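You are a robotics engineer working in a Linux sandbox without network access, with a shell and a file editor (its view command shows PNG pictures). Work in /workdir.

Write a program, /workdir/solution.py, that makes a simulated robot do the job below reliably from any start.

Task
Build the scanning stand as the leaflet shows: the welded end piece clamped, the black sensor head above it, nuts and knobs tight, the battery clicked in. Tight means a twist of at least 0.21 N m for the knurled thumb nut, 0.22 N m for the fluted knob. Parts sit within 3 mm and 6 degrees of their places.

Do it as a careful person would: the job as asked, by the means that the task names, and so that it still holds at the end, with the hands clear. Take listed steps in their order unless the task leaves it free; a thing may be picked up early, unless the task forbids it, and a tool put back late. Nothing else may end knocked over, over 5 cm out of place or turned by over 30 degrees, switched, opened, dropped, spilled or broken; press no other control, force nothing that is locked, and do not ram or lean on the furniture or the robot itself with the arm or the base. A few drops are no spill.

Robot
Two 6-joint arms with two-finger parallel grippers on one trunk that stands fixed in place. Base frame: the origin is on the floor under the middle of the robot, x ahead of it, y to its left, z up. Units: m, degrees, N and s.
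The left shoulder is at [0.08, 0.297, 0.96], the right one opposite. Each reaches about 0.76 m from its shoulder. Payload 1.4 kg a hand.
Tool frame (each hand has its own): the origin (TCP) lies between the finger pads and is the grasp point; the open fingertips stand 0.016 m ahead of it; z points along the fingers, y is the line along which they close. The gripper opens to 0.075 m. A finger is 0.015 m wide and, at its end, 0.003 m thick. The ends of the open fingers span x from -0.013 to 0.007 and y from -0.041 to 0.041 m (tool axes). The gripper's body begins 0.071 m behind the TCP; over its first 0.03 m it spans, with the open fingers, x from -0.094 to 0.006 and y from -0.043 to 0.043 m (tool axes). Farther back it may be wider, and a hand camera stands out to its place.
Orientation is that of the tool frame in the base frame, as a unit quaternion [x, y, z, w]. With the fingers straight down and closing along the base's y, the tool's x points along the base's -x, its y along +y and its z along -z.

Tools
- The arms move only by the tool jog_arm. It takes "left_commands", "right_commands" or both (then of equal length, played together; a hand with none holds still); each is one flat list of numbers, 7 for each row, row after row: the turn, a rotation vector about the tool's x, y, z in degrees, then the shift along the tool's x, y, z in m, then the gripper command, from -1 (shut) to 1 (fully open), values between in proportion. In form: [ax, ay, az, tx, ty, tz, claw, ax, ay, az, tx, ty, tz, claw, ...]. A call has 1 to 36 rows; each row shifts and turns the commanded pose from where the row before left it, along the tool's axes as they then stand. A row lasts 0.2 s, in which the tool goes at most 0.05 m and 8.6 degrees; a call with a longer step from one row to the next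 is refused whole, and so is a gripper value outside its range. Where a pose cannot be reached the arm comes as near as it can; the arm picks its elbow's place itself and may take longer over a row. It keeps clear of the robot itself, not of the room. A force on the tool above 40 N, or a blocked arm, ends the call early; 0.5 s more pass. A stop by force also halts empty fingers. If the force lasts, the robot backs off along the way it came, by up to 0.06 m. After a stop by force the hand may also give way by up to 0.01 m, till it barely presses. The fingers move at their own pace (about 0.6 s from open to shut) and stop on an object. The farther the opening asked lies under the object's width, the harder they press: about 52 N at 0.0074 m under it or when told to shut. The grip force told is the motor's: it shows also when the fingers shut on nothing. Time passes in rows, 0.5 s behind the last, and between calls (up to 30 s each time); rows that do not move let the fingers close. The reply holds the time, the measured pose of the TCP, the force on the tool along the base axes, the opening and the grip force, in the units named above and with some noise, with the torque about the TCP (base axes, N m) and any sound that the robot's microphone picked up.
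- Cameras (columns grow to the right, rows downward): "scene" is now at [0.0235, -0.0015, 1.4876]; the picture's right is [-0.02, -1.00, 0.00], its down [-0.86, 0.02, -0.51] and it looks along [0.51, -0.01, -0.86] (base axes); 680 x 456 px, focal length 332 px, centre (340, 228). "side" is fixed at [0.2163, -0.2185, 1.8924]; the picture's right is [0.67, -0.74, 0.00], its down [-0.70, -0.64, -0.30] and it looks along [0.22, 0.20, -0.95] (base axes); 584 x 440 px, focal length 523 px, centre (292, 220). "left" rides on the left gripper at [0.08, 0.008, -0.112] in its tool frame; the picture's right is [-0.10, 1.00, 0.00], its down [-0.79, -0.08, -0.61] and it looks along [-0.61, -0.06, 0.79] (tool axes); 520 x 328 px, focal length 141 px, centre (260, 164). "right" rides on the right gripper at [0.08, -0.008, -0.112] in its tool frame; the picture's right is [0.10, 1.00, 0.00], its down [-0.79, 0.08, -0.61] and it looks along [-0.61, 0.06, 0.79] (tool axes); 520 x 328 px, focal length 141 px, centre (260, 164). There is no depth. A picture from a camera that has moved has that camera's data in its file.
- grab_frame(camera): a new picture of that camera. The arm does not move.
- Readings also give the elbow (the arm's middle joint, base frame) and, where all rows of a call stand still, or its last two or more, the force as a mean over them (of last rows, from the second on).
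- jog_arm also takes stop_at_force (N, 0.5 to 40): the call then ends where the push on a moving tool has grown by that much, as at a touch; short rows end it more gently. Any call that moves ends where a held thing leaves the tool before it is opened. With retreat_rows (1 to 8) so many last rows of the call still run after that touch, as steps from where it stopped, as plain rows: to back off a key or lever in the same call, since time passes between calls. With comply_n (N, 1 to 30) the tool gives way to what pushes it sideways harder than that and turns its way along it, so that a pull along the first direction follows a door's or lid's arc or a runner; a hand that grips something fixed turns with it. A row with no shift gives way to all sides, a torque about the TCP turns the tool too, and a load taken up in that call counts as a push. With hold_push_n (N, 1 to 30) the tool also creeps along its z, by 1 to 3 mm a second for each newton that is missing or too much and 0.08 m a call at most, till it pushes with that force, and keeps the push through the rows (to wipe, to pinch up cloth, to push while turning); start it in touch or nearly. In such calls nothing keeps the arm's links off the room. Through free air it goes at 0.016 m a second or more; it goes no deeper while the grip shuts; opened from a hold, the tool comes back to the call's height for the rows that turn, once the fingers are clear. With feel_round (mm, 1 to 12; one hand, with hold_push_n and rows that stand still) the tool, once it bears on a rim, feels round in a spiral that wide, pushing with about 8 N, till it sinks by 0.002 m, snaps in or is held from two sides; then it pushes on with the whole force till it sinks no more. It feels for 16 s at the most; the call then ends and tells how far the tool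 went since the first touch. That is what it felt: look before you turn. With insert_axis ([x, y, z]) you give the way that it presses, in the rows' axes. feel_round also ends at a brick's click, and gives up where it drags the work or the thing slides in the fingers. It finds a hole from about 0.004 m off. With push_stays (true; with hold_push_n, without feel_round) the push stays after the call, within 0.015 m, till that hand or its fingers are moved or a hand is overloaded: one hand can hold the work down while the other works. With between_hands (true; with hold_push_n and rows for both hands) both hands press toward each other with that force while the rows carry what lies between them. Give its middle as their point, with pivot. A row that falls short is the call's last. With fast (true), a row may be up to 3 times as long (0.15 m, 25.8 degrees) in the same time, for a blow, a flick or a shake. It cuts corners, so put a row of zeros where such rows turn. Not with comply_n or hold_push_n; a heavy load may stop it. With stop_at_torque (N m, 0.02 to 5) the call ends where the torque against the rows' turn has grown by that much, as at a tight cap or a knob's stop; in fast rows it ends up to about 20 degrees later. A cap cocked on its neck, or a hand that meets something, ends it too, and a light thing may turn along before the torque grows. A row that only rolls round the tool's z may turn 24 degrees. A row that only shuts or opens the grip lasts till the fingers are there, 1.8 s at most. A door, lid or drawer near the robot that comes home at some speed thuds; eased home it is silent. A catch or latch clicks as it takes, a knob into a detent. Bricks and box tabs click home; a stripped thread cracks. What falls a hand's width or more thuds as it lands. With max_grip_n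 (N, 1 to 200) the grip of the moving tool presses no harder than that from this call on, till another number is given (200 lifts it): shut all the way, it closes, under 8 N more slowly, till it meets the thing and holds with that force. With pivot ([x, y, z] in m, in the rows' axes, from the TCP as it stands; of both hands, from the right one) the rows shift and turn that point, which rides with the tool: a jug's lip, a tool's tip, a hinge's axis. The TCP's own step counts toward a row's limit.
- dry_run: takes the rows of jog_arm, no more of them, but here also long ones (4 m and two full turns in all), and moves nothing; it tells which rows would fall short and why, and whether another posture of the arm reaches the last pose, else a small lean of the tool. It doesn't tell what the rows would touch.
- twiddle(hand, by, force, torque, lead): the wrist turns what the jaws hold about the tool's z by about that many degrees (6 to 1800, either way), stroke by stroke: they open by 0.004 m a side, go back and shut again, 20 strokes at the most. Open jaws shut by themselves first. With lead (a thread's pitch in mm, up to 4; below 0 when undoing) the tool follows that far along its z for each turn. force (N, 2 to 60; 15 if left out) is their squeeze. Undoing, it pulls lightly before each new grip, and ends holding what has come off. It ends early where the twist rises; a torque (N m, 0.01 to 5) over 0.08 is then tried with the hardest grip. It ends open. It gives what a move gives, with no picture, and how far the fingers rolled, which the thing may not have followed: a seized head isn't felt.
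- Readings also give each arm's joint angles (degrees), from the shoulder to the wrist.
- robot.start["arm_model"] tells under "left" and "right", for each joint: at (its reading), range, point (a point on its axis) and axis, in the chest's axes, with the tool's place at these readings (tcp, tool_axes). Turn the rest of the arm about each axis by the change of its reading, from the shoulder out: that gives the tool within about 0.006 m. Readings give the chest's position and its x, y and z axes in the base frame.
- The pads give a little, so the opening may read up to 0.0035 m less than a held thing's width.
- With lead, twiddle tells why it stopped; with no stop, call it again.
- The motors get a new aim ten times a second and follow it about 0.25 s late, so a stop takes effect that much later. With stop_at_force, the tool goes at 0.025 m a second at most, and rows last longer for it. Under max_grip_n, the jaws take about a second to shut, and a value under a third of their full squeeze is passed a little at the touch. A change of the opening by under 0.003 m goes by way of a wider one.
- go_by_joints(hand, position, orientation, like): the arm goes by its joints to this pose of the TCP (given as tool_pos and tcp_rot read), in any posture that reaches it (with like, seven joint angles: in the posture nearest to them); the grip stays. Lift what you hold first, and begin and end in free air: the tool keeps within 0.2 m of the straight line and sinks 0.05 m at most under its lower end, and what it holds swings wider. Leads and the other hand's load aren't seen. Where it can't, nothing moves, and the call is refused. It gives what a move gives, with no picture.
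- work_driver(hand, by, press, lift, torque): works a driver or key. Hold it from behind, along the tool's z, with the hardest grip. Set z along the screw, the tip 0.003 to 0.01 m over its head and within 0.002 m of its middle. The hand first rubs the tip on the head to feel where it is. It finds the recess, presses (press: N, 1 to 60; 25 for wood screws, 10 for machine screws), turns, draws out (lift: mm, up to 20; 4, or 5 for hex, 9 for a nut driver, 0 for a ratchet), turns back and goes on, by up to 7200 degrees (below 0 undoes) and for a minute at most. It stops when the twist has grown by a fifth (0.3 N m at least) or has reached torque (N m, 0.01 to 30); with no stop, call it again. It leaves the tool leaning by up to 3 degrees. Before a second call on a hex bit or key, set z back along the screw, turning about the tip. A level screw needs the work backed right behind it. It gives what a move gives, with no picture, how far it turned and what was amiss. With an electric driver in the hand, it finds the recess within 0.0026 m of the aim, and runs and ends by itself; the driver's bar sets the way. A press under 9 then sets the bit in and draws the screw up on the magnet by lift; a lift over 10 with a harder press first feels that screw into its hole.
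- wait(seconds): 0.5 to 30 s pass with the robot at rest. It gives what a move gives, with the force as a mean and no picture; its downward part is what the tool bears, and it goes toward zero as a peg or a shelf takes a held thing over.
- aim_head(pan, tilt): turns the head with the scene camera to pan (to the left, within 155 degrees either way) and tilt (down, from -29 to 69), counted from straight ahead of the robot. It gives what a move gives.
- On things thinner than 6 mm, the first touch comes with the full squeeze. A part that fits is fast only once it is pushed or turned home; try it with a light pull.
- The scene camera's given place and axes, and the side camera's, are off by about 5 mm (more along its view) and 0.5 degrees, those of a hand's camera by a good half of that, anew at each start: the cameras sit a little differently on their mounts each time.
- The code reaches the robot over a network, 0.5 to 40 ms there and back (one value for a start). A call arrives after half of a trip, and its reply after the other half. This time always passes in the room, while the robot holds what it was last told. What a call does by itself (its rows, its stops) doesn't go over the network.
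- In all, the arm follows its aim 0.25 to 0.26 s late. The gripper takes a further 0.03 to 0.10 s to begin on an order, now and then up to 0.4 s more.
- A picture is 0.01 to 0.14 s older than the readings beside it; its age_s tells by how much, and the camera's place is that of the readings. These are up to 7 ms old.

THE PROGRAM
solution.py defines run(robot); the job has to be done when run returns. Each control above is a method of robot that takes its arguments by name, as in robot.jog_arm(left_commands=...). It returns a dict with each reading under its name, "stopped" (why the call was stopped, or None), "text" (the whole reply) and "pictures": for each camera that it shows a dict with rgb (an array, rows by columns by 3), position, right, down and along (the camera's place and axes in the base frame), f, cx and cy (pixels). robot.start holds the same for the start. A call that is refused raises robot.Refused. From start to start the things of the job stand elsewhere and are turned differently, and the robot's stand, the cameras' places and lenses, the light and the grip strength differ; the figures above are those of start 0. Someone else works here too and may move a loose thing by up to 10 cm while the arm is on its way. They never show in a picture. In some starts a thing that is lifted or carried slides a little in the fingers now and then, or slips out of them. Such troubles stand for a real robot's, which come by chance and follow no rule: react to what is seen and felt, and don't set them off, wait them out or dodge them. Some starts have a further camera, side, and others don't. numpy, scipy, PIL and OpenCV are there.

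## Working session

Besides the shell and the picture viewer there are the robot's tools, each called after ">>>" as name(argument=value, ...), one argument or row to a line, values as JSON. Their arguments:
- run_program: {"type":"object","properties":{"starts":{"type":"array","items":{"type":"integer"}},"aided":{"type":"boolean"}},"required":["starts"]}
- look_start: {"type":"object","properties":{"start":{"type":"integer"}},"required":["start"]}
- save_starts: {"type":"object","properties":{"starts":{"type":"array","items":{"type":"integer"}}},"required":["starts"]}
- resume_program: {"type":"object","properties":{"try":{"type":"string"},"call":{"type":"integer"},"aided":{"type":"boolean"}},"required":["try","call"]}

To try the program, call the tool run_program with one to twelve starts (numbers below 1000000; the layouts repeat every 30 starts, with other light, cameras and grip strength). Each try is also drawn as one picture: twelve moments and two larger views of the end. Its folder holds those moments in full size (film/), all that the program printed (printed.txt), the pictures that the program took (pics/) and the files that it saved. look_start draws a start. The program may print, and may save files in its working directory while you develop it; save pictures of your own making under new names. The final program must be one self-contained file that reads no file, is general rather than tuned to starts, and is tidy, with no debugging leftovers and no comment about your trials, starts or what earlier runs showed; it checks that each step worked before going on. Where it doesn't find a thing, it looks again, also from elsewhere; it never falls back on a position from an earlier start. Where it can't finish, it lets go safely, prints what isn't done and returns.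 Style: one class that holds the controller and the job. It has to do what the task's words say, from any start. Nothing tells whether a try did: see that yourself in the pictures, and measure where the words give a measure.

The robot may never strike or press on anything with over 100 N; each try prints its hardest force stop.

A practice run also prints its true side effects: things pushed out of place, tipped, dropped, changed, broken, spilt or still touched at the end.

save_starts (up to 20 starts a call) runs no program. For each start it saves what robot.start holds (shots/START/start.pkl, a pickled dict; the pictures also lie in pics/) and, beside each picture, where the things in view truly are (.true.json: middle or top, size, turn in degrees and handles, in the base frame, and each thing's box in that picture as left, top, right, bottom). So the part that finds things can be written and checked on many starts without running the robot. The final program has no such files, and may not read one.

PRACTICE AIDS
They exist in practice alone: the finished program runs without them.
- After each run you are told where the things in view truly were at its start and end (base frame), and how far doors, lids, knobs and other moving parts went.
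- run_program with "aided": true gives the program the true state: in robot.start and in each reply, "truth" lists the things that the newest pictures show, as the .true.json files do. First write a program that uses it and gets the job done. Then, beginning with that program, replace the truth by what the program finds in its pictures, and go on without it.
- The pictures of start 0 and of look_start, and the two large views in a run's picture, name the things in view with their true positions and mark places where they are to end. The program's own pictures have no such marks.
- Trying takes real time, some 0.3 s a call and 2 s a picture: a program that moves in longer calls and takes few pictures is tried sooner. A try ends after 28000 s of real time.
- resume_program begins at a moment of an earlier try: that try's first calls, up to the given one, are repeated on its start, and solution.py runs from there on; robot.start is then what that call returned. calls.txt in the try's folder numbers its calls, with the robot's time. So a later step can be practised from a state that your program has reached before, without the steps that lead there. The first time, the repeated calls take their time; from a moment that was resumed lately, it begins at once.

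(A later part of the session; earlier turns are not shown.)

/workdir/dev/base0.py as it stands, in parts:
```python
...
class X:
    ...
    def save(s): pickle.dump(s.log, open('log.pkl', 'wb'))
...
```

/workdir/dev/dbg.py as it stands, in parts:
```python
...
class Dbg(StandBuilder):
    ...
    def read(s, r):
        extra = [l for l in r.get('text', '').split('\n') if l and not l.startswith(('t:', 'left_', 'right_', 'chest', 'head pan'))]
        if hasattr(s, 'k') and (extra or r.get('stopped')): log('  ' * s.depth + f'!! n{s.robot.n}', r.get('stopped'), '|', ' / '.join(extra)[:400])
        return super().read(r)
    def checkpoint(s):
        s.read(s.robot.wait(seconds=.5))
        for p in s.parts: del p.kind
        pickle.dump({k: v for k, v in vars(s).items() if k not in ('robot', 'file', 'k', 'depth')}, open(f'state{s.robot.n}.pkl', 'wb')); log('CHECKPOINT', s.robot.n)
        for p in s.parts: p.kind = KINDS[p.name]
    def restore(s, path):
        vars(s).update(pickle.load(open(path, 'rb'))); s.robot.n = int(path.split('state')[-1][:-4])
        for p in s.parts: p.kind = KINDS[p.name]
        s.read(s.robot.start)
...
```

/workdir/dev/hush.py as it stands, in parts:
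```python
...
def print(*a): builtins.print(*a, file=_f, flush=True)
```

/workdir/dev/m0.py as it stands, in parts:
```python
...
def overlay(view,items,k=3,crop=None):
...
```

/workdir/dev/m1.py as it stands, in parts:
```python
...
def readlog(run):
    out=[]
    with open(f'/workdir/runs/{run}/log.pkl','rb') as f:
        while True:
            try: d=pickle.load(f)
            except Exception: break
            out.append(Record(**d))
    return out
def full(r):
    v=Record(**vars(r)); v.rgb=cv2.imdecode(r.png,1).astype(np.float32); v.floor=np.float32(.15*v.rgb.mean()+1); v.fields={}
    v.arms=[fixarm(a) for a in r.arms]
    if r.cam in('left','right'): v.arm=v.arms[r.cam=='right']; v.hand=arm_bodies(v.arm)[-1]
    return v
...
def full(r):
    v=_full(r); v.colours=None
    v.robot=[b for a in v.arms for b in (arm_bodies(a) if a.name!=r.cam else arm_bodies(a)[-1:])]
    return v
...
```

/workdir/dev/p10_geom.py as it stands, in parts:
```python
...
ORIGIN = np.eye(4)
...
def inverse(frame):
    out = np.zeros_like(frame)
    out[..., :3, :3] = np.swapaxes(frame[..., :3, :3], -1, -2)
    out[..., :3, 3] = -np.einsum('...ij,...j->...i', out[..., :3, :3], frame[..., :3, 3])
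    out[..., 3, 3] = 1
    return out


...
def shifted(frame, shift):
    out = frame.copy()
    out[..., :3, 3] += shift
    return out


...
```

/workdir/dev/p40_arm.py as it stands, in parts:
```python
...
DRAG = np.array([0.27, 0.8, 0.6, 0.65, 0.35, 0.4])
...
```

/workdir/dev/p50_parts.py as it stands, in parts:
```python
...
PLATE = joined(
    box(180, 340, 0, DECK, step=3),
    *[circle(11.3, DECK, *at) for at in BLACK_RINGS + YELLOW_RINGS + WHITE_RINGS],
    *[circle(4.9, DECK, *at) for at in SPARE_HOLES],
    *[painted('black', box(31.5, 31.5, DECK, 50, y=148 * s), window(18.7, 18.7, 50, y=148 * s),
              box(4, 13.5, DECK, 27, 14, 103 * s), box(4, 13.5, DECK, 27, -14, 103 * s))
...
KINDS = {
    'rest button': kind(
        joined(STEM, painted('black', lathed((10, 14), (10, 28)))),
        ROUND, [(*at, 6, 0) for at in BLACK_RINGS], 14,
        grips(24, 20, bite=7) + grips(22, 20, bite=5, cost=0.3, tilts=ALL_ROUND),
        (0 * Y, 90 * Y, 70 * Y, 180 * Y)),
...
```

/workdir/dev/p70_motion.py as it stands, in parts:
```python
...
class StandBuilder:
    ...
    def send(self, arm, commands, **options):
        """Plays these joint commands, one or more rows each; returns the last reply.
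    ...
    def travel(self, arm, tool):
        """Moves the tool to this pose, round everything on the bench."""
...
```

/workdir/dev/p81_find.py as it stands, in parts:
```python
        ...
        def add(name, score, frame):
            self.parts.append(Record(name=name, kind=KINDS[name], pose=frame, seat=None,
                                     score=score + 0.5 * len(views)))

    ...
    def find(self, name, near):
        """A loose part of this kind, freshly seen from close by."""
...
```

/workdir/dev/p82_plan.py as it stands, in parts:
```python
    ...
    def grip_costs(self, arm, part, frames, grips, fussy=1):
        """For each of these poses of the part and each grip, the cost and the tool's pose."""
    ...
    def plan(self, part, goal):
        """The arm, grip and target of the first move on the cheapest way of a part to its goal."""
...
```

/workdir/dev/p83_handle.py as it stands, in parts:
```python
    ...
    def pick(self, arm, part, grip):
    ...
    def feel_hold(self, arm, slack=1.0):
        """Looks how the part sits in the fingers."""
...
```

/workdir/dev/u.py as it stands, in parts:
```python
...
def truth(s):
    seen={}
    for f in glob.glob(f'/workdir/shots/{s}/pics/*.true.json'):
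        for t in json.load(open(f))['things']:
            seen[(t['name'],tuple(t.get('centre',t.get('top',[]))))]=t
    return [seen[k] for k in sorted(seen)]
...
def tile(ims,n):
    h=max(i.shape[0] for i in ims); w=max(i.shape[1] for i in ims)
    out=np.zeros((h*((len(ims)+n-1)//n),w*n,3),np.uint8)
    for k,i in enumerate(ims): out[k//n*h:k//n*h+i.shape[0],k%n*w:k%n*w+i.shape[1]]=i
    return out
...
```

```bash
cd /workdir; ls runs | tail; ls runs/014_start1; grep -v "allow a turn" runs/014_start1/out.txt | grep -v "look#" | cut -c1-170 | sed -n 1,140p
```

```text
010_start4
011_start15
011_start26
012_start15
013_start15
013_start21
013_start24
014_start1
014_start8
014_start9
calls.txt
film
film.png
log.pkl
out.txt
pics
printed.txt
solution.py
state102.pkl
state133.pkl
state191.pkl
state38.pkl
state73.pkl
scene#0
lack ['fluted knob']
calibrate n7 t10 left
[-0.1 -0.1  0.3 -1.1  0.1  0.3] 0.0030895822888789936
calibrate n22 t67 right
[-0.9 -0.3  0.4 -0.4  2.1 -5.0] 0.0006339117019111667
CHECKPOINT 38
find n38 t116 rest button [ 27.0 -50.0   6.0]
  find -> rest button
plan n47 t140 rest button target[ 27.0 -50.0   6.0   0.0   0.0   0.0] seat 0
  plan -> right grip[   0.4    0.0   33.0   -0.0 -171.0   -0.0] target[ 27.0 -50.0   6.0   0.0   0.0   0.0] seat 0
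pick n47 t140 right rest button grip[   0.4    0.0   33.0   -0.0 -171.0   -0.0]
  track -> found 0.92/51 amt [ 0.4  0.6 -0.3 -0.1 -0.0  0.0]
  track -> found 0.93/57 amt [ 0.3 -0.0 -0.4 -0.1 -0.1  0.0]
place n57 t160 right target[ 27.0 -50.0   6.0   0.0   0.0   0.0] seat 0
  feel_hold -> found 0.96/25 amt [ 0.1  0.0  0.2 -0.0 -1.0 -0.0]
  feel_hold -> found 0.72/25 amt [ 0.3 -0.1  0.5  0.0  0.3  0.0]
  insert n60 t167 right [ 27.0 -50.0   6.0  -0.0   0.0 180.0] 0.014 
   above [ 1.7  0.8  3.8  0.1 -0.1  0.1]
   down [-0.5 -0.5 -3.8 -0.3 -0.0  0.2] [1.4 2.1 2.3]
    feel_hold -> found 0.68/25 amt [ 0.1  0.0  0.1 -0.0  0.1 -0.0]
   seen [ 0.4 -1.6 -3.8 -0.5 -0.2  0.1]
   bottom [ 0.5 -1.4 -4.5 -0.7 -0.6  0.2] [-0.7  0.0  5.6]
   press 8 [-0.6 -1.1 -6.4 -0.5 -0.2  0.0] [-3.2 -1.3 13.1]
   press 16 [-1.5 -0.8 -8.1 -0.4 -0.0  0.0] [-1.0  0.3 20.3]
    feel_hold -> found 0.64/25 amt [-0.1 -0.0 -0.0 -0.0  0.1 -0.0]
   seen [-1.5 -0.8 -8.1 -0.5 -0.2  0.0]
  release n69 t176 right
CHECKPOINT 73
find n73 t180 rest button [27.0 50.0  6.0]
  find -> rest button
plan n78 t194 rest button target[27.0 50.0  6.0  0.0  0.0  0.0] seat 1
  plan -> left grip[ -1.0   0.0  33.0   0.0 180.0   0.0] target[27.0 50.0  6.0  0.0  0.0  0.0] seat 1
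pick n78 t194 left rest button grip[ -1.0   0.0  33.0   0.0 180.0   0.0]
  track -> found 0.90/61 amt [ 0.1  0.8 -0.7  0.1  0.1 -0.0]
  track -> found 0.88/67 amt [ 0.2 -0.1 -0.9  0.1  0.1 -0.0]
place n85 t207 left target[27.0 50.0  6.0  0.0  0.0  0.0] seat 1
  feel_hold -> found 0.88/33 amt [ 0.0 -0.2  0.5  0.1 -0.4 -0.0]
  feel_hold -> found 0.94/35 amt [ 0.0 -0.1  0.1 -0.0  0.2  0.0]
  insert n89 t220 left [27.0 50.0  6.0  0.0 -0.0 90.0] 0.014 
   above [-0.6  0.5  0.7  0.1  0.2  0.1]
   down [-2.5  1.3 -3.1  0.1  0.4 -0.1] [ 1.3 -0.8  3.4]
    feel_hold -> found 0.85/26 amt [-0.0 -0.1  0.0  0.0 -0.1 -0.0]
   seen [-2.6  1.3 -3.4  0.1  0.5 -0.0]
   bottom [-2.7  1.1 -3.8  0.6  0.1 -0.2] [-2.2  1.6  7.7]
   press 8 [-3.5  1.1 -5.3  0.4  0.4 -0.2] [-2.7  0.2 14.1]
   press 16 [-4.4  0.9 -6.9  0.4  0.5 -0.2] [-1.6 -0.6 22.0]
    feel_hold -> found 0.86/28 amt [-0.1 -0.1  0.0  0.0  0.0  0.0]
   seen [-3.4  1.6 -5.5  0.6  0.4 -0.1]
  release n98 t228 left
CHECKPOINT 102
find n102 t233 rest button [-27.0   0.0   6.0]
  scene#33
  find -> rest button
plan n108 t249 rest button target[-27.0   0.0   6.0   0.0   0.0   0.0] seat 2
  plan -> left grip[ -1.0   0.0  33.0   0.0 180.0   0.0] target[-27.0   0.0   6.0   0.0   0.0   0.0] seat 2
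pick n108 t249 left rest button grip[ -1.0   0.0  33.0   0.0 180.0   0.0]
  track -> found 0.87/63 amt [-0.2  0.4 -1.0 -0.2 -0.1  0.0]
  track -> found 0.93/68 amt [ 0.1  0.2 -1.1 -0.0  0.0 -0.0]
place n117 t264 left target[-27.0   0.0   6.0   0.0   0.0   0.0] seat 2
  feel_hold -> found 0.89/38 amt [-0.8 -0.4  0.1  0.1 -0.4 -0.0]
  feel_hold -> found 0.87/38 amt [-0.1  0.2  0.4  0.0  0.1 -0.0]
  insert n120 t269 left [-27.0   0.0   6.0  -0.0   0.0 -60.0] 0.014 
   above [-0.3  1.1  1.6  0.2  0.1  0.2]
   down [ 0.2 -0.1 -4.4 -0.1  0.1 -0.2] [ 0.9 -1.1  1.4]
    feel_hold -> found 1.00/27 amt [ 0.0 -0.2  0.1 -0.0  0.4  0.0]
   seen [-0.5 -0.5 -5.1  0.3 -0.2 -0.2]
   bottom [ -0.2  -0.4 -12.8   0.2  -0.1  -0.1] [-0.3 -0.4  1.7]
   press 8 [ -1.4  -0.7 -17.4  -0.2   0.4  -0.0] [ 3.9 -4.6 10.0]
   press 16 [ -2.3  -0.5 -18.4  -0.1   0.5  -0.1] [ 2.1 -2.5 14.9]
    feel_hold -> found 0.94/18 amt [-0.0 -0.1  0.1 -0.0  0.2  0.0]
   seen [ -0.7  -0.5 -16.1   0.0  -0.0  -0.1]
  release n129 t278 left
CHECKPOINT 133
find n133 t282 locating pin [-27.0 -50.0   6.0]
  find -> locating pin
plan n137 t290 locating pin target[-27.0 -50.0   6.0   0.0   0.0   0.0] seat 0
  plan -> left grip[ -3.7   0.0  32.3   0.0 162.0   0.0] target[-27.0 -50.0   6.0   0.0   0.0   0.0] seat 0
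pick n137 t290 left locating pin grip[ -3.7   0.0  32.3   0.0 162.0   0.0]
  track -> found 0.83/113 amt [ 0.0  0.4 -0.5  0.1 -0.1  0.0]
  track -> found 0.93/120 amt [-0.1  0.3 -0.4 -0.0  0.1  0.0]
place n144 t301 left target[-27.0 -50.0   6.0   0.0   0.0   0.0] seat 0
  feel_hold -> found 0.91/78 amt [ 0.0 -0.3  0.3  0.3 -0.3 -0.0]
  feel_hold -> found 0.90/79 amt [-0.0 -0.1  0.1 -0.1 -0.0  0.0]
  insert n147 t308 left [-27.0 -50.0   6.0   0.0   0.0   0.0] 0.014 
   above [-11.2  20.8  -0.9  -0.3   0.0   0.4]
   down [-10.8  21.4  -1.4  -0.1  -0.0   0.3] [ 2.3 -1.4  2.6]
    feel_hold -> found 0.91/65 amt [ 0.0 -0.3 -0.1  0.0  0.6 -0.0]
   seen [-11.0  20.7  -1.1  -0.8   0.4   0.3]
   above [-9.9 22.1 -0.7 -0.3 -0.3  0.1]
   down [-11.4  23.7  -0.9   0.0   0.2   0.2] [ 0.3 -0.4  2.1]
    feel_hold -> found 0.92/66 amt [ 0.1  0.2  0.1  0.2  0.4 -0.0]
   seen [-11.6  22.7  -1.1  -0.6   0.3   0.1]
   above [-12.2  23.3   0.6  -0.4   0.2   0.1]
   down [-11.1  22.6  -0.8  -0.7  -0.0   0.1] [0.2 0.9 1.9]
    feel_hold -> found 0.89/65 amt [ 0.0  0.2  0.1  0.0  0.3 -0.0]
   seen [-11.4  23.0  -1.2  -0.9   0.1   0.1]
   above [-11.6  24.5   0.7  -0.3   0.1   0.0]
   down [-10.9  23.2  -1.6  -0.7  -0.1  -0.1] [0.2 0.9 3.8]
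    feel_hold -> found 0.89/65 amt [-0.0  0.2  0.1  0.0  0.2 -0.0]
   seen [-10.4  23.2  -1.5  -0.9  -0.4  -0.0]
   above [-14.6  26.7   0.3  -0.2   0.5   0.0]
   down [-10.8  24.3  -1.3  -0.5  -0.3  -0.2] [ 4.2 -3.7  2.5]
    feel_hold -> found 0.94/65 amt [-0.1  0.0  0.0  0.1  0.1 -0.0]
   seen [-10.8  24.4  -1.5  -0.7  -0.3  -0.1]
   felt [-14.1  25.9  -0.6  -0.2  -0.0  -0.1] [ 2.4 -1.7  1.2]
    feel_hold -> found 1.00/66 amt [-0.1 -0.3  0.3  0.1  0.3 -0.0]
   seen [-27.1  36.6  -1.7   0.8   2.4  -0.3]
   bottom [-22.6  30.9  -2.1   0.8   1.6  -0.7] [-4.1  3.9  3.1]
   press 8 [-22.7  31.1  -3.4   0.9   1.5  -0.8] [-1.8  2.7 10.8]
   press 16 [-23.3  31.4  -4.7   1.1   1.7  -0.8] [-3.2  3.8 18.3]
    feel_hold -> found 0.93/67 amt [-0.2 -0.0 -0.0 -0.1  0.1  0.0]
   seen [-22.3  31.4  -2.0   1.1   1.7  -0.8]
  release n187 t378 left
CHECKPOINT 191
find n191 t384 locating pin [-27.0  50.0   6.0]
  RAISED find the left arm fell short of its way
Traceback (most recent call last):
  File "solution.py", line 1613, in run
    part=s.find(name,near); arm,grip,target=s.plan(part,goal); s.pick(arm,part,grip); s.place(arm,target); near=part.pose[:3,3]
  File "solution.py", line 1578, in call
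    try: out = getattr(StandBuilder, name)(s, *a, **k)
               ~~~~~~~~~~~~~~~~~~~~~~~~~~~^^^^^^^^^^^^
  File "solution.py", line 1350, in find
    views = self.close_views(middle + 0.01 * Z, part.kind.shape.radius, part)
  File "solution.py", line 1336, in close_views
    self.travel(arm, tools[best])
    ~~~~~~~~~~~^^^^^^^^^^^^^^^^^^
  File "solution.py", line 1058, in travel
    self.follow(arm, np.stack([np.interp(stops, marks, one) for one in corners.T], 1))
    ~~~~~~~~~~~^^^^^^^^^^^^^^^^^^^^^^^^^^^^^^^^^^^^^^^^^^^^^^^^^^^^^^^^^^^^^^^^^^^^^^^
  File "solution.py", line 1018, in follow
    raise RuntimeError(f'the {arm.name} arm fell short of its way')
RuntimeError: the left arm fell short of its way
```

```bash
cd /workdir/dev; cat m1.py u.py ed.py build.sh
```

```text
import glob,pickle,time,u,sys
exec(''.join(open(f).read() for f in sorted(glob.glob('/workdir/dev/p[0-9]*.py'))))
np.set_printoptions(precision=2,suppress=True,linewidth=200,floatmode='fixed',sign=' ')
_s=open('/workdir/dev/m0.py').read(); exec(_s[_s.index('def overlay'):_s.index('def locate')]+_s[_s.index('def sharp'):])
def six(T): return np.r_[T[:3,3]*1e3,turn_between(ORIGIN,T)]
def offset(s):
    P=[t for t in u.truth(s%30) if t['name']=='square post']; return np.array([round(P[0]['centre'][0]-.595,2)+.482,round(min(p['centre'][1] for p in P)-.286,2),.74])
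def readlog(run):
    out=[]
    with open(f'/workdir/runs/{run}/log.pkl','rb') as f:
        while True:
            try: d=pickle.load(f)
            except Exception: break
            out.append(Record(**d))
    return out
def full(r):
    v=Record(**vars(r)); v.rgb=cv2.imdecode(r.png,1).astype(np.float32); v.floor=np.float32(.15*v.rgb.mean()+1); v.fields={}
    v.arms=[fixarm(a) for a in r.arms]
    if r.cam in('left','right'): v.arm=v.arms[r.cam=='right']; v.hand=arm_bodies(v.arm)[-1]
    return v
_full=full
def full(r):
    v=_full(r); v.colours=None
    v.robot=[b for a in v.arms for b in (arm_bodies(a) if a.name!=r.cam else arm_bodies(a)[-1:])]
    return v
def mock(l):
    s=StandBuilder.__new__(StandBuilder); s.parts=[]; s.fixtures=[(TABLE,ORIGIN),(PLATE,ORIGIN),(RACKS,ORIGIN),(LEAFLET,l.leaflet)]; s.chance=np.random.default_rng(0)
    s.arms=[fixarm(a) for a in l.arms]; s.trunk=[(TRUNK,s.arms[0].foot@inverse(s.arms[0].stand))]; return s
def mid(p): return apply(p.pose,p.kind.shape.middle)
def truths(L,s):
    T=[]
    for l in L:
        for t in l.truth:
            n=[k for k in KINDS if k.split()[-1] in t['name']]
            if n and all(np.linalg.norm(np.array(t['centre'])-o['centre'])>.008 for o in T): T.append({**t,'name':n[0],'c':np.array(t['centre'])-offset(s)})
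    return T
def fixarm(a):
    a=Record(**{**a,'part':None})
    if a.errors.ndim==2: a.errors=np.r_[a.errors[:6].ravel(),0]; a.posture=posture(a,a.tool)
    return a
def ideal(s,c=0.,short=0.):
    b=StandBuilder.__new__(StandBuilder); b.parts=[]; b.chance=np.random.default_rng(0); W=pose(-offset(s))
    b.fixtures=[(TABLE,ORIGIN),(PLATE,ORIGIN),(RACKS,ORIGIN),(LEAFLET,pose((.2,0,0),30*Y))]; b.trunk=[(TRUNK,W)]
    b.arms=[b.new_arm('left',1),b.new_arm('right',-1)]
    for a in b.arms:
        a.foot=W@a.stand; a.errors=0*USUAL; a.errors[6]=c; a.errors[SHORT]=short; a.joints=np.array([48*a.side,-3,9,-42,0,0.]); a.sides=np.zeros(6); a.gap=.075; b.locate(a)
    return b
import pickle, json, glob, cv2, numpy as np
def load(s): return pickle.load(open(f'/workdir/shots/{s}/start.pkl','rb'))
def truth(s):
    seen={}
    for f in glob.glob(f'/workdir/shots/{s}/pics/*.true.json'):
        for t in json.load(open(f))['things']:
            seen[(t['name'],tuple(t.get('centre',t.get('top',[]))))]=t
    return [seen[k] for k in sorted(seen)]
def proj(p,X):
    d=np.asarray(X)-p['position']; z=d@p['along']
    return np.stack([p['cx']+p['f']*(d@p['right'])/z,p['cy']+p['f']*(d@p['down'])/z],-1)
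def ray(p,u,v):
    d=np.array(p['along'])+np.array(p['right'])*(u-p['cx'])/p['f']+np.array(p['down'])*(v-p['cy'])/p['f']
    return d/np.linalg.norm(d)
def back(p,u,v,z):
    d=ray(p,u,v); return np.array(p['position'])+d*(z-p['position'][2])/d[2]
def ortho(p,z,x0=0.2,x1=0.9,y0=-0.7,y1=0.7,res=0.002):
    xs=np.arange(x1,x0,-res); ys=np.arange(y1,y0,-res)
    X=np.stack([*np.meshgrid(xs,ys,indexing='ij'),np.full((len(xs),len(ys)),z)],-1)
    uv=proj(p,X).astype(np.float32)-0.5
    return cv2.remap(p['rgb'],uv[...,0],uv[...,1],cv2.INTER_CUBIC)
def save(n,im,k=1):
    if k!=1: im=cv2.resize(im,None,fx=k,fy=k,interpolation=cv2.INTER_CUBIC)
    cv2.imwrite(f'/workdir/v/{n}.png',im[...,::-1] if im.ndim==3 else im)
def tile(ims,n):
    h=max(i.shape[0] for i in ims); w=max(i.shape[1] for i in ims)
    out=np.zeros((h*((len(ims)+n-1)//n),w*n,3),np.uint8)
    for k,i in enumerate(ims): out[k//n*h:k//n*h+i.shape[0],k%n*w:k%n*w+i.shape[1]]=i
    return out
def look(p,target,half,n=400):
    """virtual upright view toward target; half = half width in m at the target's distance"""
    a=np.array(target,float)-p['position']; d=np.linalg.norm(a); a/=d
    r=np.cross(a,[0,0,1.]); r/=np.linalg.norm(r); dn=np.cross(a,r)
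    t=(np.arange(n)+.5-n/2)/(n/2)*half
    X=np.array(target)+t[None,:,None]*r+t[:,None,None]*dn
    uv=proj(p,X).astype(np.float32)-0.5
    return cv2.remap(p['rgb'],uv[...,0],uv[...,1],cv2.INTER_CUBIC)
def sub(f,a,b):
    f+='_'
    import glob
    f,=glob.glob('/workdir/dev/'+f+'*.py'); s=open(f).read(); assert s.count(a)==1,(f,s.count(a),a); open(f,'w').write(s.replace(a,b))
def cut(f,a,z,b):
    f+='_'
    import glob
    f,=glob.glob('/workdir/dev/'+f+'*.py'); s=open(f).read(); assert s.count(a)==1,(f,s.count(a),a); i=s.index(a); j=s.index(z,i+1) if z else len(s); open(f,'w').write(s[:i]+b+s[j:])
cd /workdir/dev; if [ -z "$1" ]; then cat p[0-9]*.py > ../solution.py; else cat p[0-9]*.py dbg.py "$@" > ../solution.py; fi; python3 -m py_compile ../solution.py
```

```bash
cd /workdir; grep -v "allow a turn" runs/014_start1/out.txt | grep -n "look#\|insert\|seen\|release" | cut -c1-110 | sed -n 17,62p; grep "allow a turn" runs/014_start1/out.txt | sed -n 1,2p | cut -c1-600; grep "!!" runs/014_start1/out.txt | grep -v "None | [a-z]*_*[ a-z:]*joints allow" | cut -c1-500 | head
```

```text
25:  look#17 l [-0.9 -0.3  0.0  0.2  0.1  0.1]
26:  look#18 l [-0.1  0.6 -1.1  0.1  0.0 -0.1]
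31:  look#19 r
33:  look#20 r
36:  look#21 r
38:  look#22 r [-1.2  1.3 -1.7  0.0  0.2  0.3]
40:  insert n60 t167 right [ 27.0 -50.0   6.0  -0.0   0.0 180.0] 0.014 
43:    look#23 r [ 0.8 -0.9  0.1 -0.0 -0.1 -0.1]
45:   seen [ 0.4 -1.6 -3.8 -0.5 -0.2  0.1]
49:    look#24 r
51:   seen [-1.5 -0.8 -8.1 -0.5 -0.2  0.0]
52:  release n69 t176 right
55:  look#25 l [ 0.6  0.3 -1.0 -0.1  0.0 -0.1]
56:  look#26 l
61:  look#27 l
63:  look#28 l
66:  look#29 l
68:  look#30 l [-0.9 -0.1  0.2  0.0  0.0 -0.1]
70:  insert n89 t220 left [27.0 50.0  6.0  0.0 -0.0 90.0] 0.014 
73:    look#31 l [-0.1  0.1 -0.2  0.0 -0.0  0.1]
75:   seen [-2.6  1.3 -3.4  0.1  0.5 -0.0]
79:    look#32 l [ 1.0  0.7  1.5  0.2 -0.1  0.1]
81:   seen [-3.4  1.6 -5.5  0.6  0.4 -0.1]
82:  release n98 t228 left
86:  look#34 l
87:  look#35 l
92:  look#36 l
94:  look#37 l
97:  look#38 l
99:  look#39 l [-0.5  0.3 -0.6 -0.0 -0.0  0.1]
101:  insert n120 t269 left [-27.0   0.0   6.0  -0.0   0.0 -60.0] 0.014 
104:    look#40 l [-0.8 -0.6 -0.6  0.1  0.1 -0.1]
106:   seen [-0.5 -0.5 -5.1  0.3 -0.2 -0.2]
110:    look#41 l [ 1.3 -0.1  2.3  0.0 -0.3  0.0]
112:   seen [ -0.7  -0.5 -16.1   0.0  -0.0  -0.1]
113:  release n129 t278 left
116:  look#42 l [-0.2 -0.3  0.2  0.0 -0.0 -0.0]
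117:  look#43 l [-0.3  0.5 -0.1  0.1  0.0  0.1]
122:  look#44 l [-0.6 -0.2  0.5  0.2  0.0 -0.1]
124:  look#45 l [-0.3  0.7 -0.1  0.1  0.2  0.1]
127:  look#46 l [ 0.8  0.7  0.5 -0.0 -0.1  0.2]
129:  look#47 l [ 2.9 -1.6 -0.4 -0.2 -0.2  0.1]
131:  insert n147 t308 left [-27.0 -50.0   6.0   0.0   0.0   0.0] 0.014 
134:    look#48 l [-0.0 -0.4  0.3  0.1  0.3 -0.0]
136:   seen [-11.0  20.7  -1.1  -0.8   0.4   0.3]
139:    look#49 l [-0.1 -0.7 -0.1 -0.2  0.1 -0.1]
!! n2 None | left joints allow a turn about the tool's z of: [120.0, -120.0]
!! n4 None | right joints allow a turn about the tool's z of: [120.0, -120.0]
  !! n146 None | left hand out of reach, approached as far as the arm can: row 32 (row 32: joint 4, 6 at its end (1 is at the shoulder); short by 0.003 m and 0.0 degrees) / left joints allow a turn about the tool's z of: [0.0, 0.0]
    !! n181 None | left hand out of reach, approached as far as the arm can: row 1, 2, 3 (row 1: joint 4, 6 at its end (1 is at the shoulder); short by 0.0 m and 0.0 degrees) / left joints allow a turn about the tool's z of: [0.0, 0.0]
    !! n181 None | left hand out of reach, approached as far as the arm can: row 1, 2, 3 (row 1: joint 4, 6 at its end (1 is at the shoulder); short by 0.0 m and 0.0 degrees) / left joints allow a turn about the tool's z of: [0.0, 0.0]
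    !! n184 None | left hand out of reach, approached as far as the arm can: row 16 (row 16: joint 4, 6 at its end (1 is at the shoulder); short by 0.004 m and 1.0 degrees) / left joints allow a turn about the tool's z of: [0.0, 0.0]
    !! n190 None | left hand out of reach, approached as far as the arm can: row 2 (row 2: joint 4 at its end (1 is at the shoulder); short by 0.005 m and 1.0 degrees) / left joints allow a turn about the tool's z of: [0.0, 0.0]
```

```bash
cd /workdir/dev; sed -n '/^def overlay/,/^def locate/p;/^def sharp/,$p' m0.py
```

```text
def overlay(view,items,k=3,crop=None):
    im=cv2.resize(view.rgb,None,fx=k,fy=k,interpolation=cv2.INTER_CUBIC); im=(255*(im.clip(0,255)/255)**.7).astype(np.uint8)
    for sh,fr,scr in items:
        pl,_=outline(view,sh,fr,scr,1500)
        for p in project(view,apply(fr,pl))[0]:
            x,y=np.round((p+.5)*k-.5).astype(int); im[y:y+1+(k>4),x:x+1+(k>4)]=(0,255,0)
    if crop is not None:
        c,h=crop; x,y=((project(view,c)[0]+.5)*k).astype(int); im=cv2.getRectSubPix(im,(2*h,2*h),(int(x),int(y)))
    return im
def locate(view,sh,F,scr,sig=(.012,3.5),n=4000):
def sharp(items,sh):
    tot=[]
    for v,fr,scr in items:
        pl,tg=outline(v,sh,fr,scr,1000)
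        if len(pl)<3: continue
        px,n=pixels_and_normals(v,fr,pl,tg); a=sample(v.rgb,(px+.5*n)[None],cv2.INTER_CUBIC)[0]; b=sample(v.rgb,(px-.5*n)[None],cv2.INTER_CUBIC)[0]
        tot.append(np.sqrt(np.linalg.norm(a-b,axis=1)))
    return np.concatenate(tot).mean()
def tune(items,fn,P,rounds=2,span=2,refit=None):
    P=dict(P)
    for r in range(rounds):
        if refit is not None: items[:]=[(v,fit([(v,scr)],fn(**P),fr,refit,(3,2,2,2)).pose,scr) for v,fr,scr in items]
        for k in P:
            c=P[k]+np.linspace(-1,1,9)*span*(1 if r<rounds-1 else .25)
            c=c[c>0.2]; P[k]=round(float(c[np.argmax([sharp(items,fn(**{**P,k:x})) for x in c])]),2)
    print(P); return P
```

```bash
cd /workdir/dev; rm -f ../v/*; cat > an29.py <<'E'
exec(open('m1.py').read())
L=readlog('014_start1')
for k in (46,47,48,49,53):
    a=L[k].arms[0]; print(k,a['angles'],a['joints'],a['command'],a['posture'])
ims=[]
for k in (22,23,24,30,31,32,39,40,41):
    v=full(L[k]); n,F=v.held[0]
    ims.append(overlay(v,[(KINDS[n].shape,F,v.robot),(PLATE,ORIGIN,v.robot+[(KINDS[n].shape,F)])],6,(F[:3,3]+.012*Z,200)))
u.save('a',u.tile(ims,3))
E
python3 an29.py
```

```text
46 [25.3, 19.7, 0.0, 125.8, 39.3, 107.1, 101.7] [-25.30  19.77  35.71 -50.67  17.10 101.70] [-25.15  18.77  35.04 -49.92  17.50 101.37] [-25.60  20.07  36.34 -51.75  17.04 102.04]
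47 [41.1, 71.2, 0.0, 29.2, 87.7, 104.7, 117.0] [-41.09  71.05 -60.44  -2.51  14.70 116.99] [-42.73  80.94 -77.58   6.12  14.12 118.29] [-41.17  71.52 -59.81  -3.63  14.92 117.27]
48 [41.6, 73.3, 0.0, 29.4, 86.3, 104.7, 117.6] [-41.58  73.34 -60.70  -3.64  14.70 117.58] [-43.23  83.99 -78.37   4.21  15.19 119.25] [-41.65  73.79 -60.07  -4.72  14.63 117.83]
49 [41.6, 73.1, 0.0, 29.9, 86.4, 105.1, 117.6] [-41.63  73.11 -60.20  -3.50  15.10 117.63] [-43.44  84.07 -78.37   4.79  14.67 119.63] [-41.71  73.54 -59.57  -4.59  15.30 117.87]
53 [41.9, 70.2, 0.0, 36.1, 86.9, 106.0, 117.3] [-41.92  70.15 -53.90  -3.04  15.99 117.32] [-42.02  72.95 -57.65   0.17  15.31 116.95] [-42.04  70.59 -53.26  -4.26  16.19 117.71]
```

View /workdir/v/a.png

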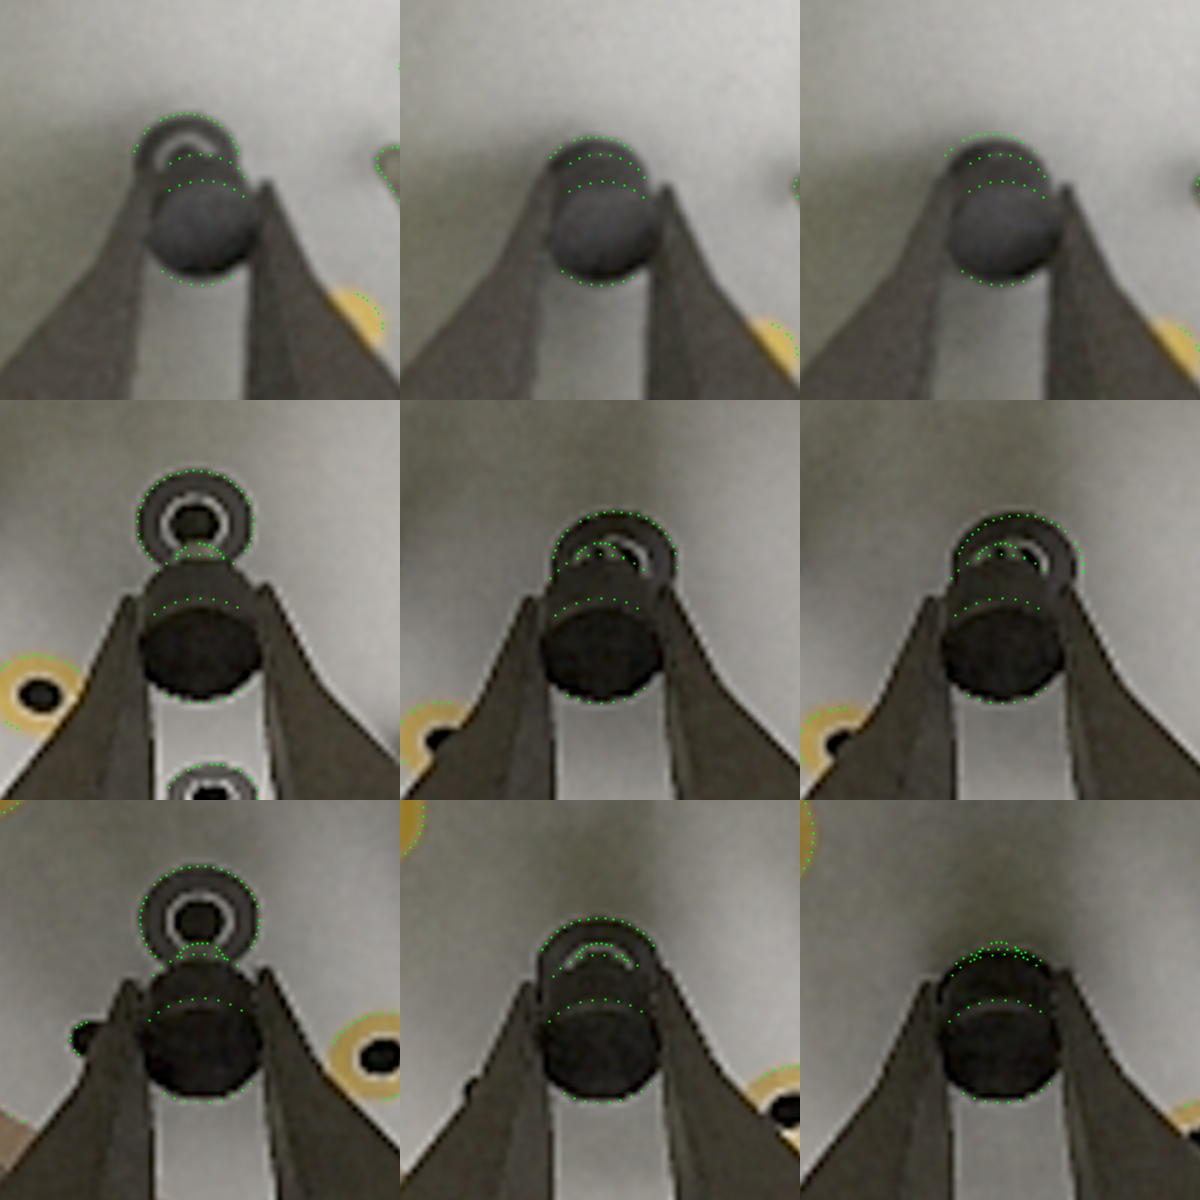

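```bash
cd /workdir/dev; python3 - <<'E'
import u,json
seen=set()
for s in (1,8,9,0,2,3,4,5,6,7):
    for t in u.truth(s):
        if t['name'] not in seen: seen.add(t['name']); print(s,{k:v for k,v in t.items() if k!='box'})
E
for s in 8 9; do grep -v "None | [a-z]* joints allow" ../runs/014_start$s/out.txt | grep "above\|down\|seen\|bottom\|press\|insert\|!!\|RAISED\|Error\|felt" | cut -c1-200; done
```

```text
1 {'name': 'black sensor head', 'centre': [0.505, -0.295, 0.78], 'size': [0.08, 0.05, 0.081], 'yaw': 130.0, 'tilt': 0, 'foot_top_z': [0.74, 0.821]}
1 {'name': 'knurled thumb nut', 'centre': [0.284, 0.212, 0.748], 'size': [0.028, 0.027, 0.016], 'yaw': 173.0, 'tilt': 0, 'foot_top_z': [0.74, 0.756]}
1 {'name': 'locating pin', 'centre': [0.324, 0.186, 0.761], 'size': [0.016, 0.016, 0.041], 'yaw': 11.0, 'tilt': 0, 'foot_top_z': [0.74, 0.781]}
1 {'name': 'reference target', 'centre': [0.518, 0.325, 0.768], 'size': [0.024, 0.024, 0.056], 'yaw': -163.0, 'tilt': 0, 'foot_top_z': [0.74, 0.796]}
1 {'name': 'rest button', 'centre': [0.265, 0.123, 0.754], 'size': [0.02, 0.02, 0.028], 'yaw': -148.0, 'tilt': 0, 'foot_top_z': [0.74, 0.768]}
1 {'name': 'sensor bridge', 'centre': [0.326, 0.0, 0.762], 'size': [0.324, 0.056, 0.016], 'yaw': -90.0, 'tilt': 0, 'foot_top_z': [0.754, 0.77]}
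1 {'name': 'square post', 'centre': [0.595, 0.286, 0.83], 'size': [0.018, 0.018, 0.173], 'yaw': -90.0, 'tilt': 0, 'foot_top_z': [0.744, 0.917]}
1 {'name': 'strap clamp', 'centre': [0.277, 0.414, 0.746], 'size': [0.054, 0.022, 0.027], 'yaw': 101.0, 'tilt': 21, 'foot_top_z': [0.724, 0.769]}
1 {'name': 'welded end piece', 'centre': [0.366, -0.265, 0.761], 'size': [0.13, 0.08, 0.043], 'yaw': 62.0, 'tilt': 0, 'foot_top_z': [0.74, 0.783]}
  insert n54 t142 left [-62.0   0.0   6.0   0.0   0.0   0.0] 0.014 
   above [ 2.1 -1.5  5.0 -0.5 -0.3  0.1]
   down [ 1.8 -1.0 -3.0  0.1 -0.5 -0.2] [0.1 0.8 1.6]
   seen [ 1.6 -0.6 -3.4  0.1 -0.3 -0.1]
   bottom [  2.4  -0.4 -13.7   0.1  -0.3   0.1] [ 2.1 -1.9  3.4]
   press 8 [  0.8  -0.7 -15.0   0.1  -0.0  -0.0] [ 1.4 -0.2 10.9]
   press 16 [ -0.1  -0.5 -16.0  -0.2   0.0   0.1] [ 2.7 -2.1 14.8]
   seen [  1.7  -0.5 -13.9  -0.2  -0.6   0.2]
  insert n83 t185 right [ 27.0 -50.0   6.0   0.0   0.0 -60.0] 0.014 
   above [-2.4 -0.2  2.4 -0.1  0.4  0.1]
   down [ 1.3 -1.7 -1.5 -0.1 -0.1 -0.1] [-0.9 -0.6  1.7]
   seen [ 0.4 -1.3 -1.8  0.0  0.0 -0.1]
   above [-1.3 -0.2  1.9 -0.0  0.2  0.0]
   down [ 0.3  0.9 -0.7 -0.1 -0.2 -0.2] [-1.3 -0.1  0.5]
   seen [ 0.4  0.1 -1.3  0.1 -0.1 -0.2]
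   above [-1.9  0.1  0.1 -0.2  0.6  0.0]
   down [ 0.3 -0.3 -3.9  0.1  0.1 -0.1] [1.5 0.6 0.8]
   seen [ 0.2 -0.5 -3.8  0.2  0.3 -0.1]
   bottom [  0.6  -1.2 -13.2   0.1  -0.1  -0.1] [ 1.6 -1.0  0.2]
   press 8 [  0.3  -2.4 -18.6  -0.8  -0.1  -0.2] [-0.9 -0.8  8.3]
   press 16 [ -0.0  -2.5 -19.2  -0.9  -0.1  -0.3] [ 2.4  1.0 11.2]
   seen [  0.7  -1.3 -17.1  -0.4  -0.3  -0.3]
  insert n125 t239 left [27.0 50.0  6.0 -0.0  0.0 90.0] 0.014 
   above [ 0.5  1.1  3.3  0.1  0.1 -0.2]
   down [-1.1  2.0 -1.4  0.4  0.4 -0.2] [ 3.5 -1.0  5.1]
   seen [-0.7  1.5 -1.9  0.4  0.5 -0.1]
   above [-2.3  1.7 -1.8  0.4  0.6  0.0]
   down [-2.4  1.2 -1.7  0.4  0.6  0.0] [ 1.4 -1.0  1.9]
   seen [-2.5  1.1 -1.9  0.4  0.6 -0.0]
   above [-0.8  0.3  0.8  0.2  0.2  0.0]
   down [-1.8  0.1 -1.5  0.3  0.4 -0.2] [-5.3  3.8  3.4]
   seen [-1.7  0.7 -1.9  0.3  0.5 -0.1]
   above [-2.9 -0.4  2.8  0.3  0.1 -0.0]
   down [-3.9  0.6 -2.5  0.4  0.5  0.0] [-0.8  0.5  5.7]
   seen [-4.2  0.2 -2.0  0.5  0.7 -0.0]
   above [-2.2  1.6 -1.7  0.2  0.4 -0.1]
   down [-2.1  1.1 -1.8  0.3  0.3  0.1] [-1.0  1.0  3.1]
   seen [-2.2  0.8 -1.9  0.3  0.4  0.0]
   felt [ 17.1 -14.3  -1.5  -3.2  -4.5  -0.2] [ 1.9 -1.2  5.7]
   seen [ 17.5 -12.6  -2.0  -2.1  -3.2   0.0]
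   bottom [10.7 -8.8 -1.9 -1.7 -2.4  0.0] [ 5.5 -4.3  0.5]
   press 8 [ 8.7 -8.1 -3.7 -1.7 -2.1 -0.1] [-3.1  1.6 11.4]
   press 16 [ 7.0 -7.2 -5.2 -1.5 -1.6 -0.2] [-2.5  1.2 19.8]
   seen [ 6.8 -7.1 -5.3 -1.3 -1.2 -0.2]
  insert n184 t315 left [ -27.0   -0.0    6.0    0.0   -0.0 -150.0] 0.014 
   above [0.1 0.6 1.1 0.0 0.1 0.1]
   down [ 0.2 -0.3 -1.7 -0.2 -0.0  0.1] [-3.1  1.8  0.1]
   seen [ 0.1 -0.1 -2.2 -0.1 -0.1  0.1]
   above [-0.8  0.2  2.6  0.2  0.1 -0.1]
   down [ 0.4 -0.6 -3.2 -0.1 -0.3 -0.0] [-0.7 -0.5  1.5]
   seen [ 0.2 -0.3 -3.2 -0.2 -0.4 -0.0]
   bottom [  0.4   0.1 -13.1  -0.3  -0.2   0.2] [-2.6  2.9  3.1]
   press 8 [ -0.5  -0.2 -14.2   0.0   0.2   0.0] [-1.1  1.6  8.4]
   press 16 [ -0.9   0.4 -15.8  -0.1  -0.0   0.0] [ 2.3 -1.9 19.2]
   seen [ -0.3   0.7 -14.9  -0.0  -0.3   0.1]
  insert n220 t366 right [-27.0 -50.0   6.0   0.0   0.0   0.0] 0.014 
   above [-2.0 -1.6  2.1 -0.1  0.5 -0.1]
   down [ 0.6  0.9 -4.3  0.2 -0.1 -0.0] [0.0 0.4 1.1]
   seen [ 0.0  1.1 -4.3 -0.4 -0.1  0.1]
   bottom [  0.6   0.7 -14.6  -0.0  -0.1  -0.1] [-0.4  1.1  4.7]
   press 8 [  0.5   1.1 -16.1   0.3  -0.2   0.1] [ 1.5  1.3 11.4]
   press 16 [ -1.5  -0.6 -17.8  -0.4   0.3   0.2] [-2.4  0.8 16.0]
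   seen [ -1.6  -0.7 -17.9  -0.8   0.4   0.2]
  RAISED find no locating pin is to be found
    raise RuntimeError(f'no {name} is to be found')
RuntimeError: no locating pin is to be found
  insert n54 t138 left [-62.0  -0.0   6.0   0.0   0.0  30.0] 0.014 
   above [-0.0 -0.6  4.2  0.2 -0.2 -0.1]
   down [ 1.8 -1.8 -2.0 -0.4 -0.5  0.1] [0.1 0.0 1.4]
   seen [ 2.2 -1.7 -1.9 -0.4 -0.9  0.1]
   above [-0.9  0.8  3.1  0.1  0.2  0.0]
   down [ 0.6 -0.6 -1.1 -0.3 -0.3  0.0] [ 4.9 -2.5  3.2]
   seen [ 0.6 -0.5 -1.4 -0.1 -0.2  0.1]
   above [ 1.3  0.3  2.1 -0.2 -0.2  0.2]
   down [ 0.7 -0.1 -1.8 -0.2 -0.2  0.0] [ 0.0 -0.2  2.7]
   seen [ 0.8 -0.1 -1.5 -0.3 -0.3  0.1]
   above [ 1.0 -1.2  3.8 -0.1 -0.1 -0.1]
   down [ 0.4 -0.4 -1.2 -0.2 -0.2  0.0] [0.6 0.9 3.4]
   seen [ 0.0 -0.7 -1.4 -0.2 -0.2  0.0]
   above [-0.3 -0.1  4.6 -0.1  0.1 -0.0]
   down [-2.1  1.0 -1.7  0.1  0.1 -0.1] [-0.9  1.1  2.5]
   seen [-1.8  1.3 -1.6  0.0  0.1 -0.0]
   felt [ 5.5 -5.9 -2.1 -4.0 -7.3 -0.1] [-0.1  0.1  9.1]
   seen [ 6.4 -5.4 -0.8 -3.8 -7.1  0.2]
   bottom [ 8.2 -6.4 -1.2 -1.4 -2.2 -0.1] [ 0.4 -0.3  4.9]
   press 8 [ 7.2 -5.6 -2.4 -1.2 -1.8 -0.2] [-2.7  1.2 11.9]
   press 16 [ 5.6 -4.9 -3.3 -1.1 -1.4 -0.1] [-2.7  1.6 20.1]
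   seen [ 7.7 -5.7 -1.5 -1.4 -1.8  0.1]
  insert n114 t229 right [ 27.0 -50.0   6.0   0.0   0.0   0.0] 0.014 
   above [-8.0 -4.3 -2.3 -0.3  0.8  0.1]
    !! n118 stopped in row 28 (right hand): the force on the tool passed its limit at 40 N (the readings are from after the stop); the commanded pose is now the measured one | right joints allow a tur
   down [-21.3  -8.1 -20.2  -2.0   3.4  -0.0] [-12.5  -5.4   1.7]
   seen [-21.6  -8.2 -20.4  -2.1   3.9  -0.0]
   bottom [-91.4 -40.8  -2.7  -8.3  17.6   1.7] [1.9 1.9 7.3]
   press 8 [-91.7 -40.8  -4.5  -7.8  16.1   1.1] [ 6.3  4.0 15.0]
   press 16 [-92.3 -40.8  -6.6  -7.2  15.1   1.1] [ 4.0  2.9 21.8]
   seen [-92.6 -41.4  -2.3  -7.1  15.2   1.1]
    !! n126 None | right hand out of reach, approached as far as the arm can: row 2 (row 2: joint 4 at its end (1 is at the shoulder); short by 0.032 m and 6.0 degrees) / right joints allow a turn abo
    RAISED release the right arm fell short of its way
  RAISED place the right arm fell short of its way
    raise RuntimeError(f'the {arm.name} arm fell short of its way')
RuntimeError: the right arm fell short of its way
```

```bash
cd /workdir/dev; grep -h "!!" ../runs/014_start[89]/out.txt | grep -v "None | [a-z]* joints allow a turn about the tool's z of: \[[-0-9., ]*\]$" | cut -c1-420
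python3 - <<'E'
s=open('dbg.py').read()
s=s.replace("'chest', 'head pan'))]","'chest', 'head pan')) and 'allow a turn' not in l]")
open('dbg.py','w').write(s)
E
cat > e9.py <<'E'
def run(robot):
    s=Dbg(robot); s.restore('/workdir/runs/014_start1/state38.pkl')
    name='rest button'; F=KINDS[name].seats[1]
    goal=Record(pose=F,depth=KINDS[name].depth,seat=1,cost=0)
    part=s.find(name,F[:3,3]); arm,grip,target=s.plan(part,goal); s.pick(arm,part,grip)
    goal=s.grip_costs(arm,part,[F],[grip],2)[1][0,0]@inverse(grip.tool)
    s.travel(arm,shifted(goal,.05*Z)@inverse(arm.hold)); s.feel_hold(arm); s.goal=goal; s.checkpoint()
    R=[]; c0=arm.command.copy()
    def go(c,n=1):
        s.send(arm,[c]*n); R.append(np.r_[s.robot.t,arm.command,arm.joints,arm.force])
    for k in list(range(1,21))+list(range(19,-21,-1))+list(range(-19,21)): go(c0+DRAG*k/8)
    for k in range(4): s.read(s.robot.wait(seconds=3)); R.append(np.r_[s.robot.t,arm.command,arm.joints,arm.force])
    np.save('R.npy',R)
E
sh build.sh e9.py; sed -n 36,40p ../runs/014_start1/calls.txt | cut -c1-150
```

```text
    !! n159 None | left joints allow a turn about the tool's z of: [120.0, -120.0] / the left tool went since the first touch: [0.01, -0.0069, 0.0001]
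    !! n159 None | left joints allow a turn about the tool's z of: [120.0, -120.0] / the left tool went since the first touch: [0.01, -0.0069, 0.0001]
    !! n88 None | left joints allow a turn about the tool's z of: [140.0, -100.0] / the left tool went since the first touch: [0.0, 0.0, -0.0002]
    !! n88 None | left joints allow a turn about the tool's z of: [140.0, -100.0] / the left tool went since the first touch: [0.0, 0.0, -0.0002]
    !! n118 stopped in row 28 (right hand): the force on the tool passed its limit at 40 N (the readings are from after the stop); the commanded pose is now the measured one | right joints allow a turn about the tool's z of: [100.0, -130.0] / stops so far: 1, the hardest at 40 N / stopped in row 28 (right hand): the force on the tool passed its limit at 40 N (the readings are from after the stop); the commanded pose 
    !! n120 None | right joints allow a turn about the tool's z of: [100.0, -130.0] / stops so far: 1, the hardest at 40 N
    !! n121 None | right joints allow a turn about the tool's z of: [100.0, -130.0] / stops so far: 1, the hardest at 40 N
    !! n122 None | right joints allow a turn about the tool's z of: [100.0, -130.0] / stops so far: 1, the hardest at 40 N
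    !! n124 None | right joints allow a turn about the tool's z of: [100.0, -130.0] / stops so far: 1, the hardest at 40 N
    !! n125 None | right joints allow a turn about the tool's z of: [100.0, -130.0] / stops so far: 1, the hardest at 40 N
    !! n126 None | right hand out of reach, approached as far as the arm can: row 2 (row 2: joint 4 at its end (1 is at the shoulder); short by 0.032 m and 6.0 degrees) / right joints allow a turn about the tool's z of: [100.0, -130.0] / stops so far: 1, the hardest at 40 N
36 108.6 s grab_frame
37 115.3 s jog_arm
38 116.4 s wait
39 120.5 s jog_arm
40 120.5 s grab_frame
```

>>> resume_program(
  try="014_start1",
  call=38,
  aided=true,
)

```text
start 1: the program ran to its end; ended at 236 s after 119 calls; force stops 0; side effects: ss rest0 is still touched; picture: runs/015_start1/film.png
truly, at the start (base frame, m): rest button middle [0.265, 0.123, 0.754], turned -148.0 degrees; rest button middle [0.358, 0.453, 0.754], turned 86.0 degrees; rest button middle [0.462, 0.491, 0.754], turned -93.0 degrees; locating pin middle [0.399, 0.476, 0.761], turned 137.0 degrees; locating pin middle [0.324, 0.186, 0.761], turned 11.0 degrees; reference target middle [0.518, 0.325, 0.768], turned -163.0 degrees; reference target middle [0.52, 0.227, 0.768], turned 118.0 degrees; welded end piece middle [0.366, -0.265, 0.761], turned 62.0 degrees; strap clamp middle [0.277, 0.414, 0.746], turned 101.0 degrees; strap clamp middle [0.492, 0.395, 0.754], turned 77.0 degrees; square post middle [0.595, 0.35, 0.83], turned -90.0 degrees; square post middle [0.595, 0.286, 0.83], turned -90.0 degrees; sensor bridge middle [0.326, 0.0, 0.762], turned -90.0 degrees; black sensor head middle [0.505, -0.295, 0.78], turned 130.0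 degrees; knurled thumb nut middle [0.284, 0.212, 0.748], turned 173.0 degrees; knurled thumb nut middle [0.428, 0.412, 0.748], turned -81.0 degrees
truly, at the end (base frame, m): rest button middle [0.471, 0.07, 0.782], turned 80.0 degrees; rest button middle [0.358, 0.453, 0.754], turned 86.0 degrees; rest button middle [0.462, 0.491, 0.754], turned -93.0 degrees; locating pin middle [0.399, 0.476, 0.761], turned 137.0 degrees; locating pin middle [0.324, 0.186, 0.761], turned 11.0 degrees; reference target middle [0.518, 0.325, 0.768], turned -163.0 degrees; reference target middle [0.52, 0.227, 0.768], turned 118.0 degrees; welded end piece middle [0.366, -0.265, 0.761], turned 62.0 degrees; strap clamp middle [0.277, 0.414, 0.746], turned 101.0 degrees; strap clamp middle [0.492, 0.395, 0.754], turned 77.0 degrees; square post middle [0.595, 0.35, 0.83], turned -90.0 degrees; square post middle [0.595, 0.286, 0.83], turned -90.0 degrees; sensor bridge middle [0.326, 0.0, 0.762], turned -90.0 degrees; black sensor head middle [0.505, -0.295, 0.78], turned 130.0 degrees; knurled thumb nut middle [0.284, 0.212, 0.748], turned 173.0 degrees; knurled thumb nut middle [0.428, 0.412, 0.748], turned -81.0 degrees
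```

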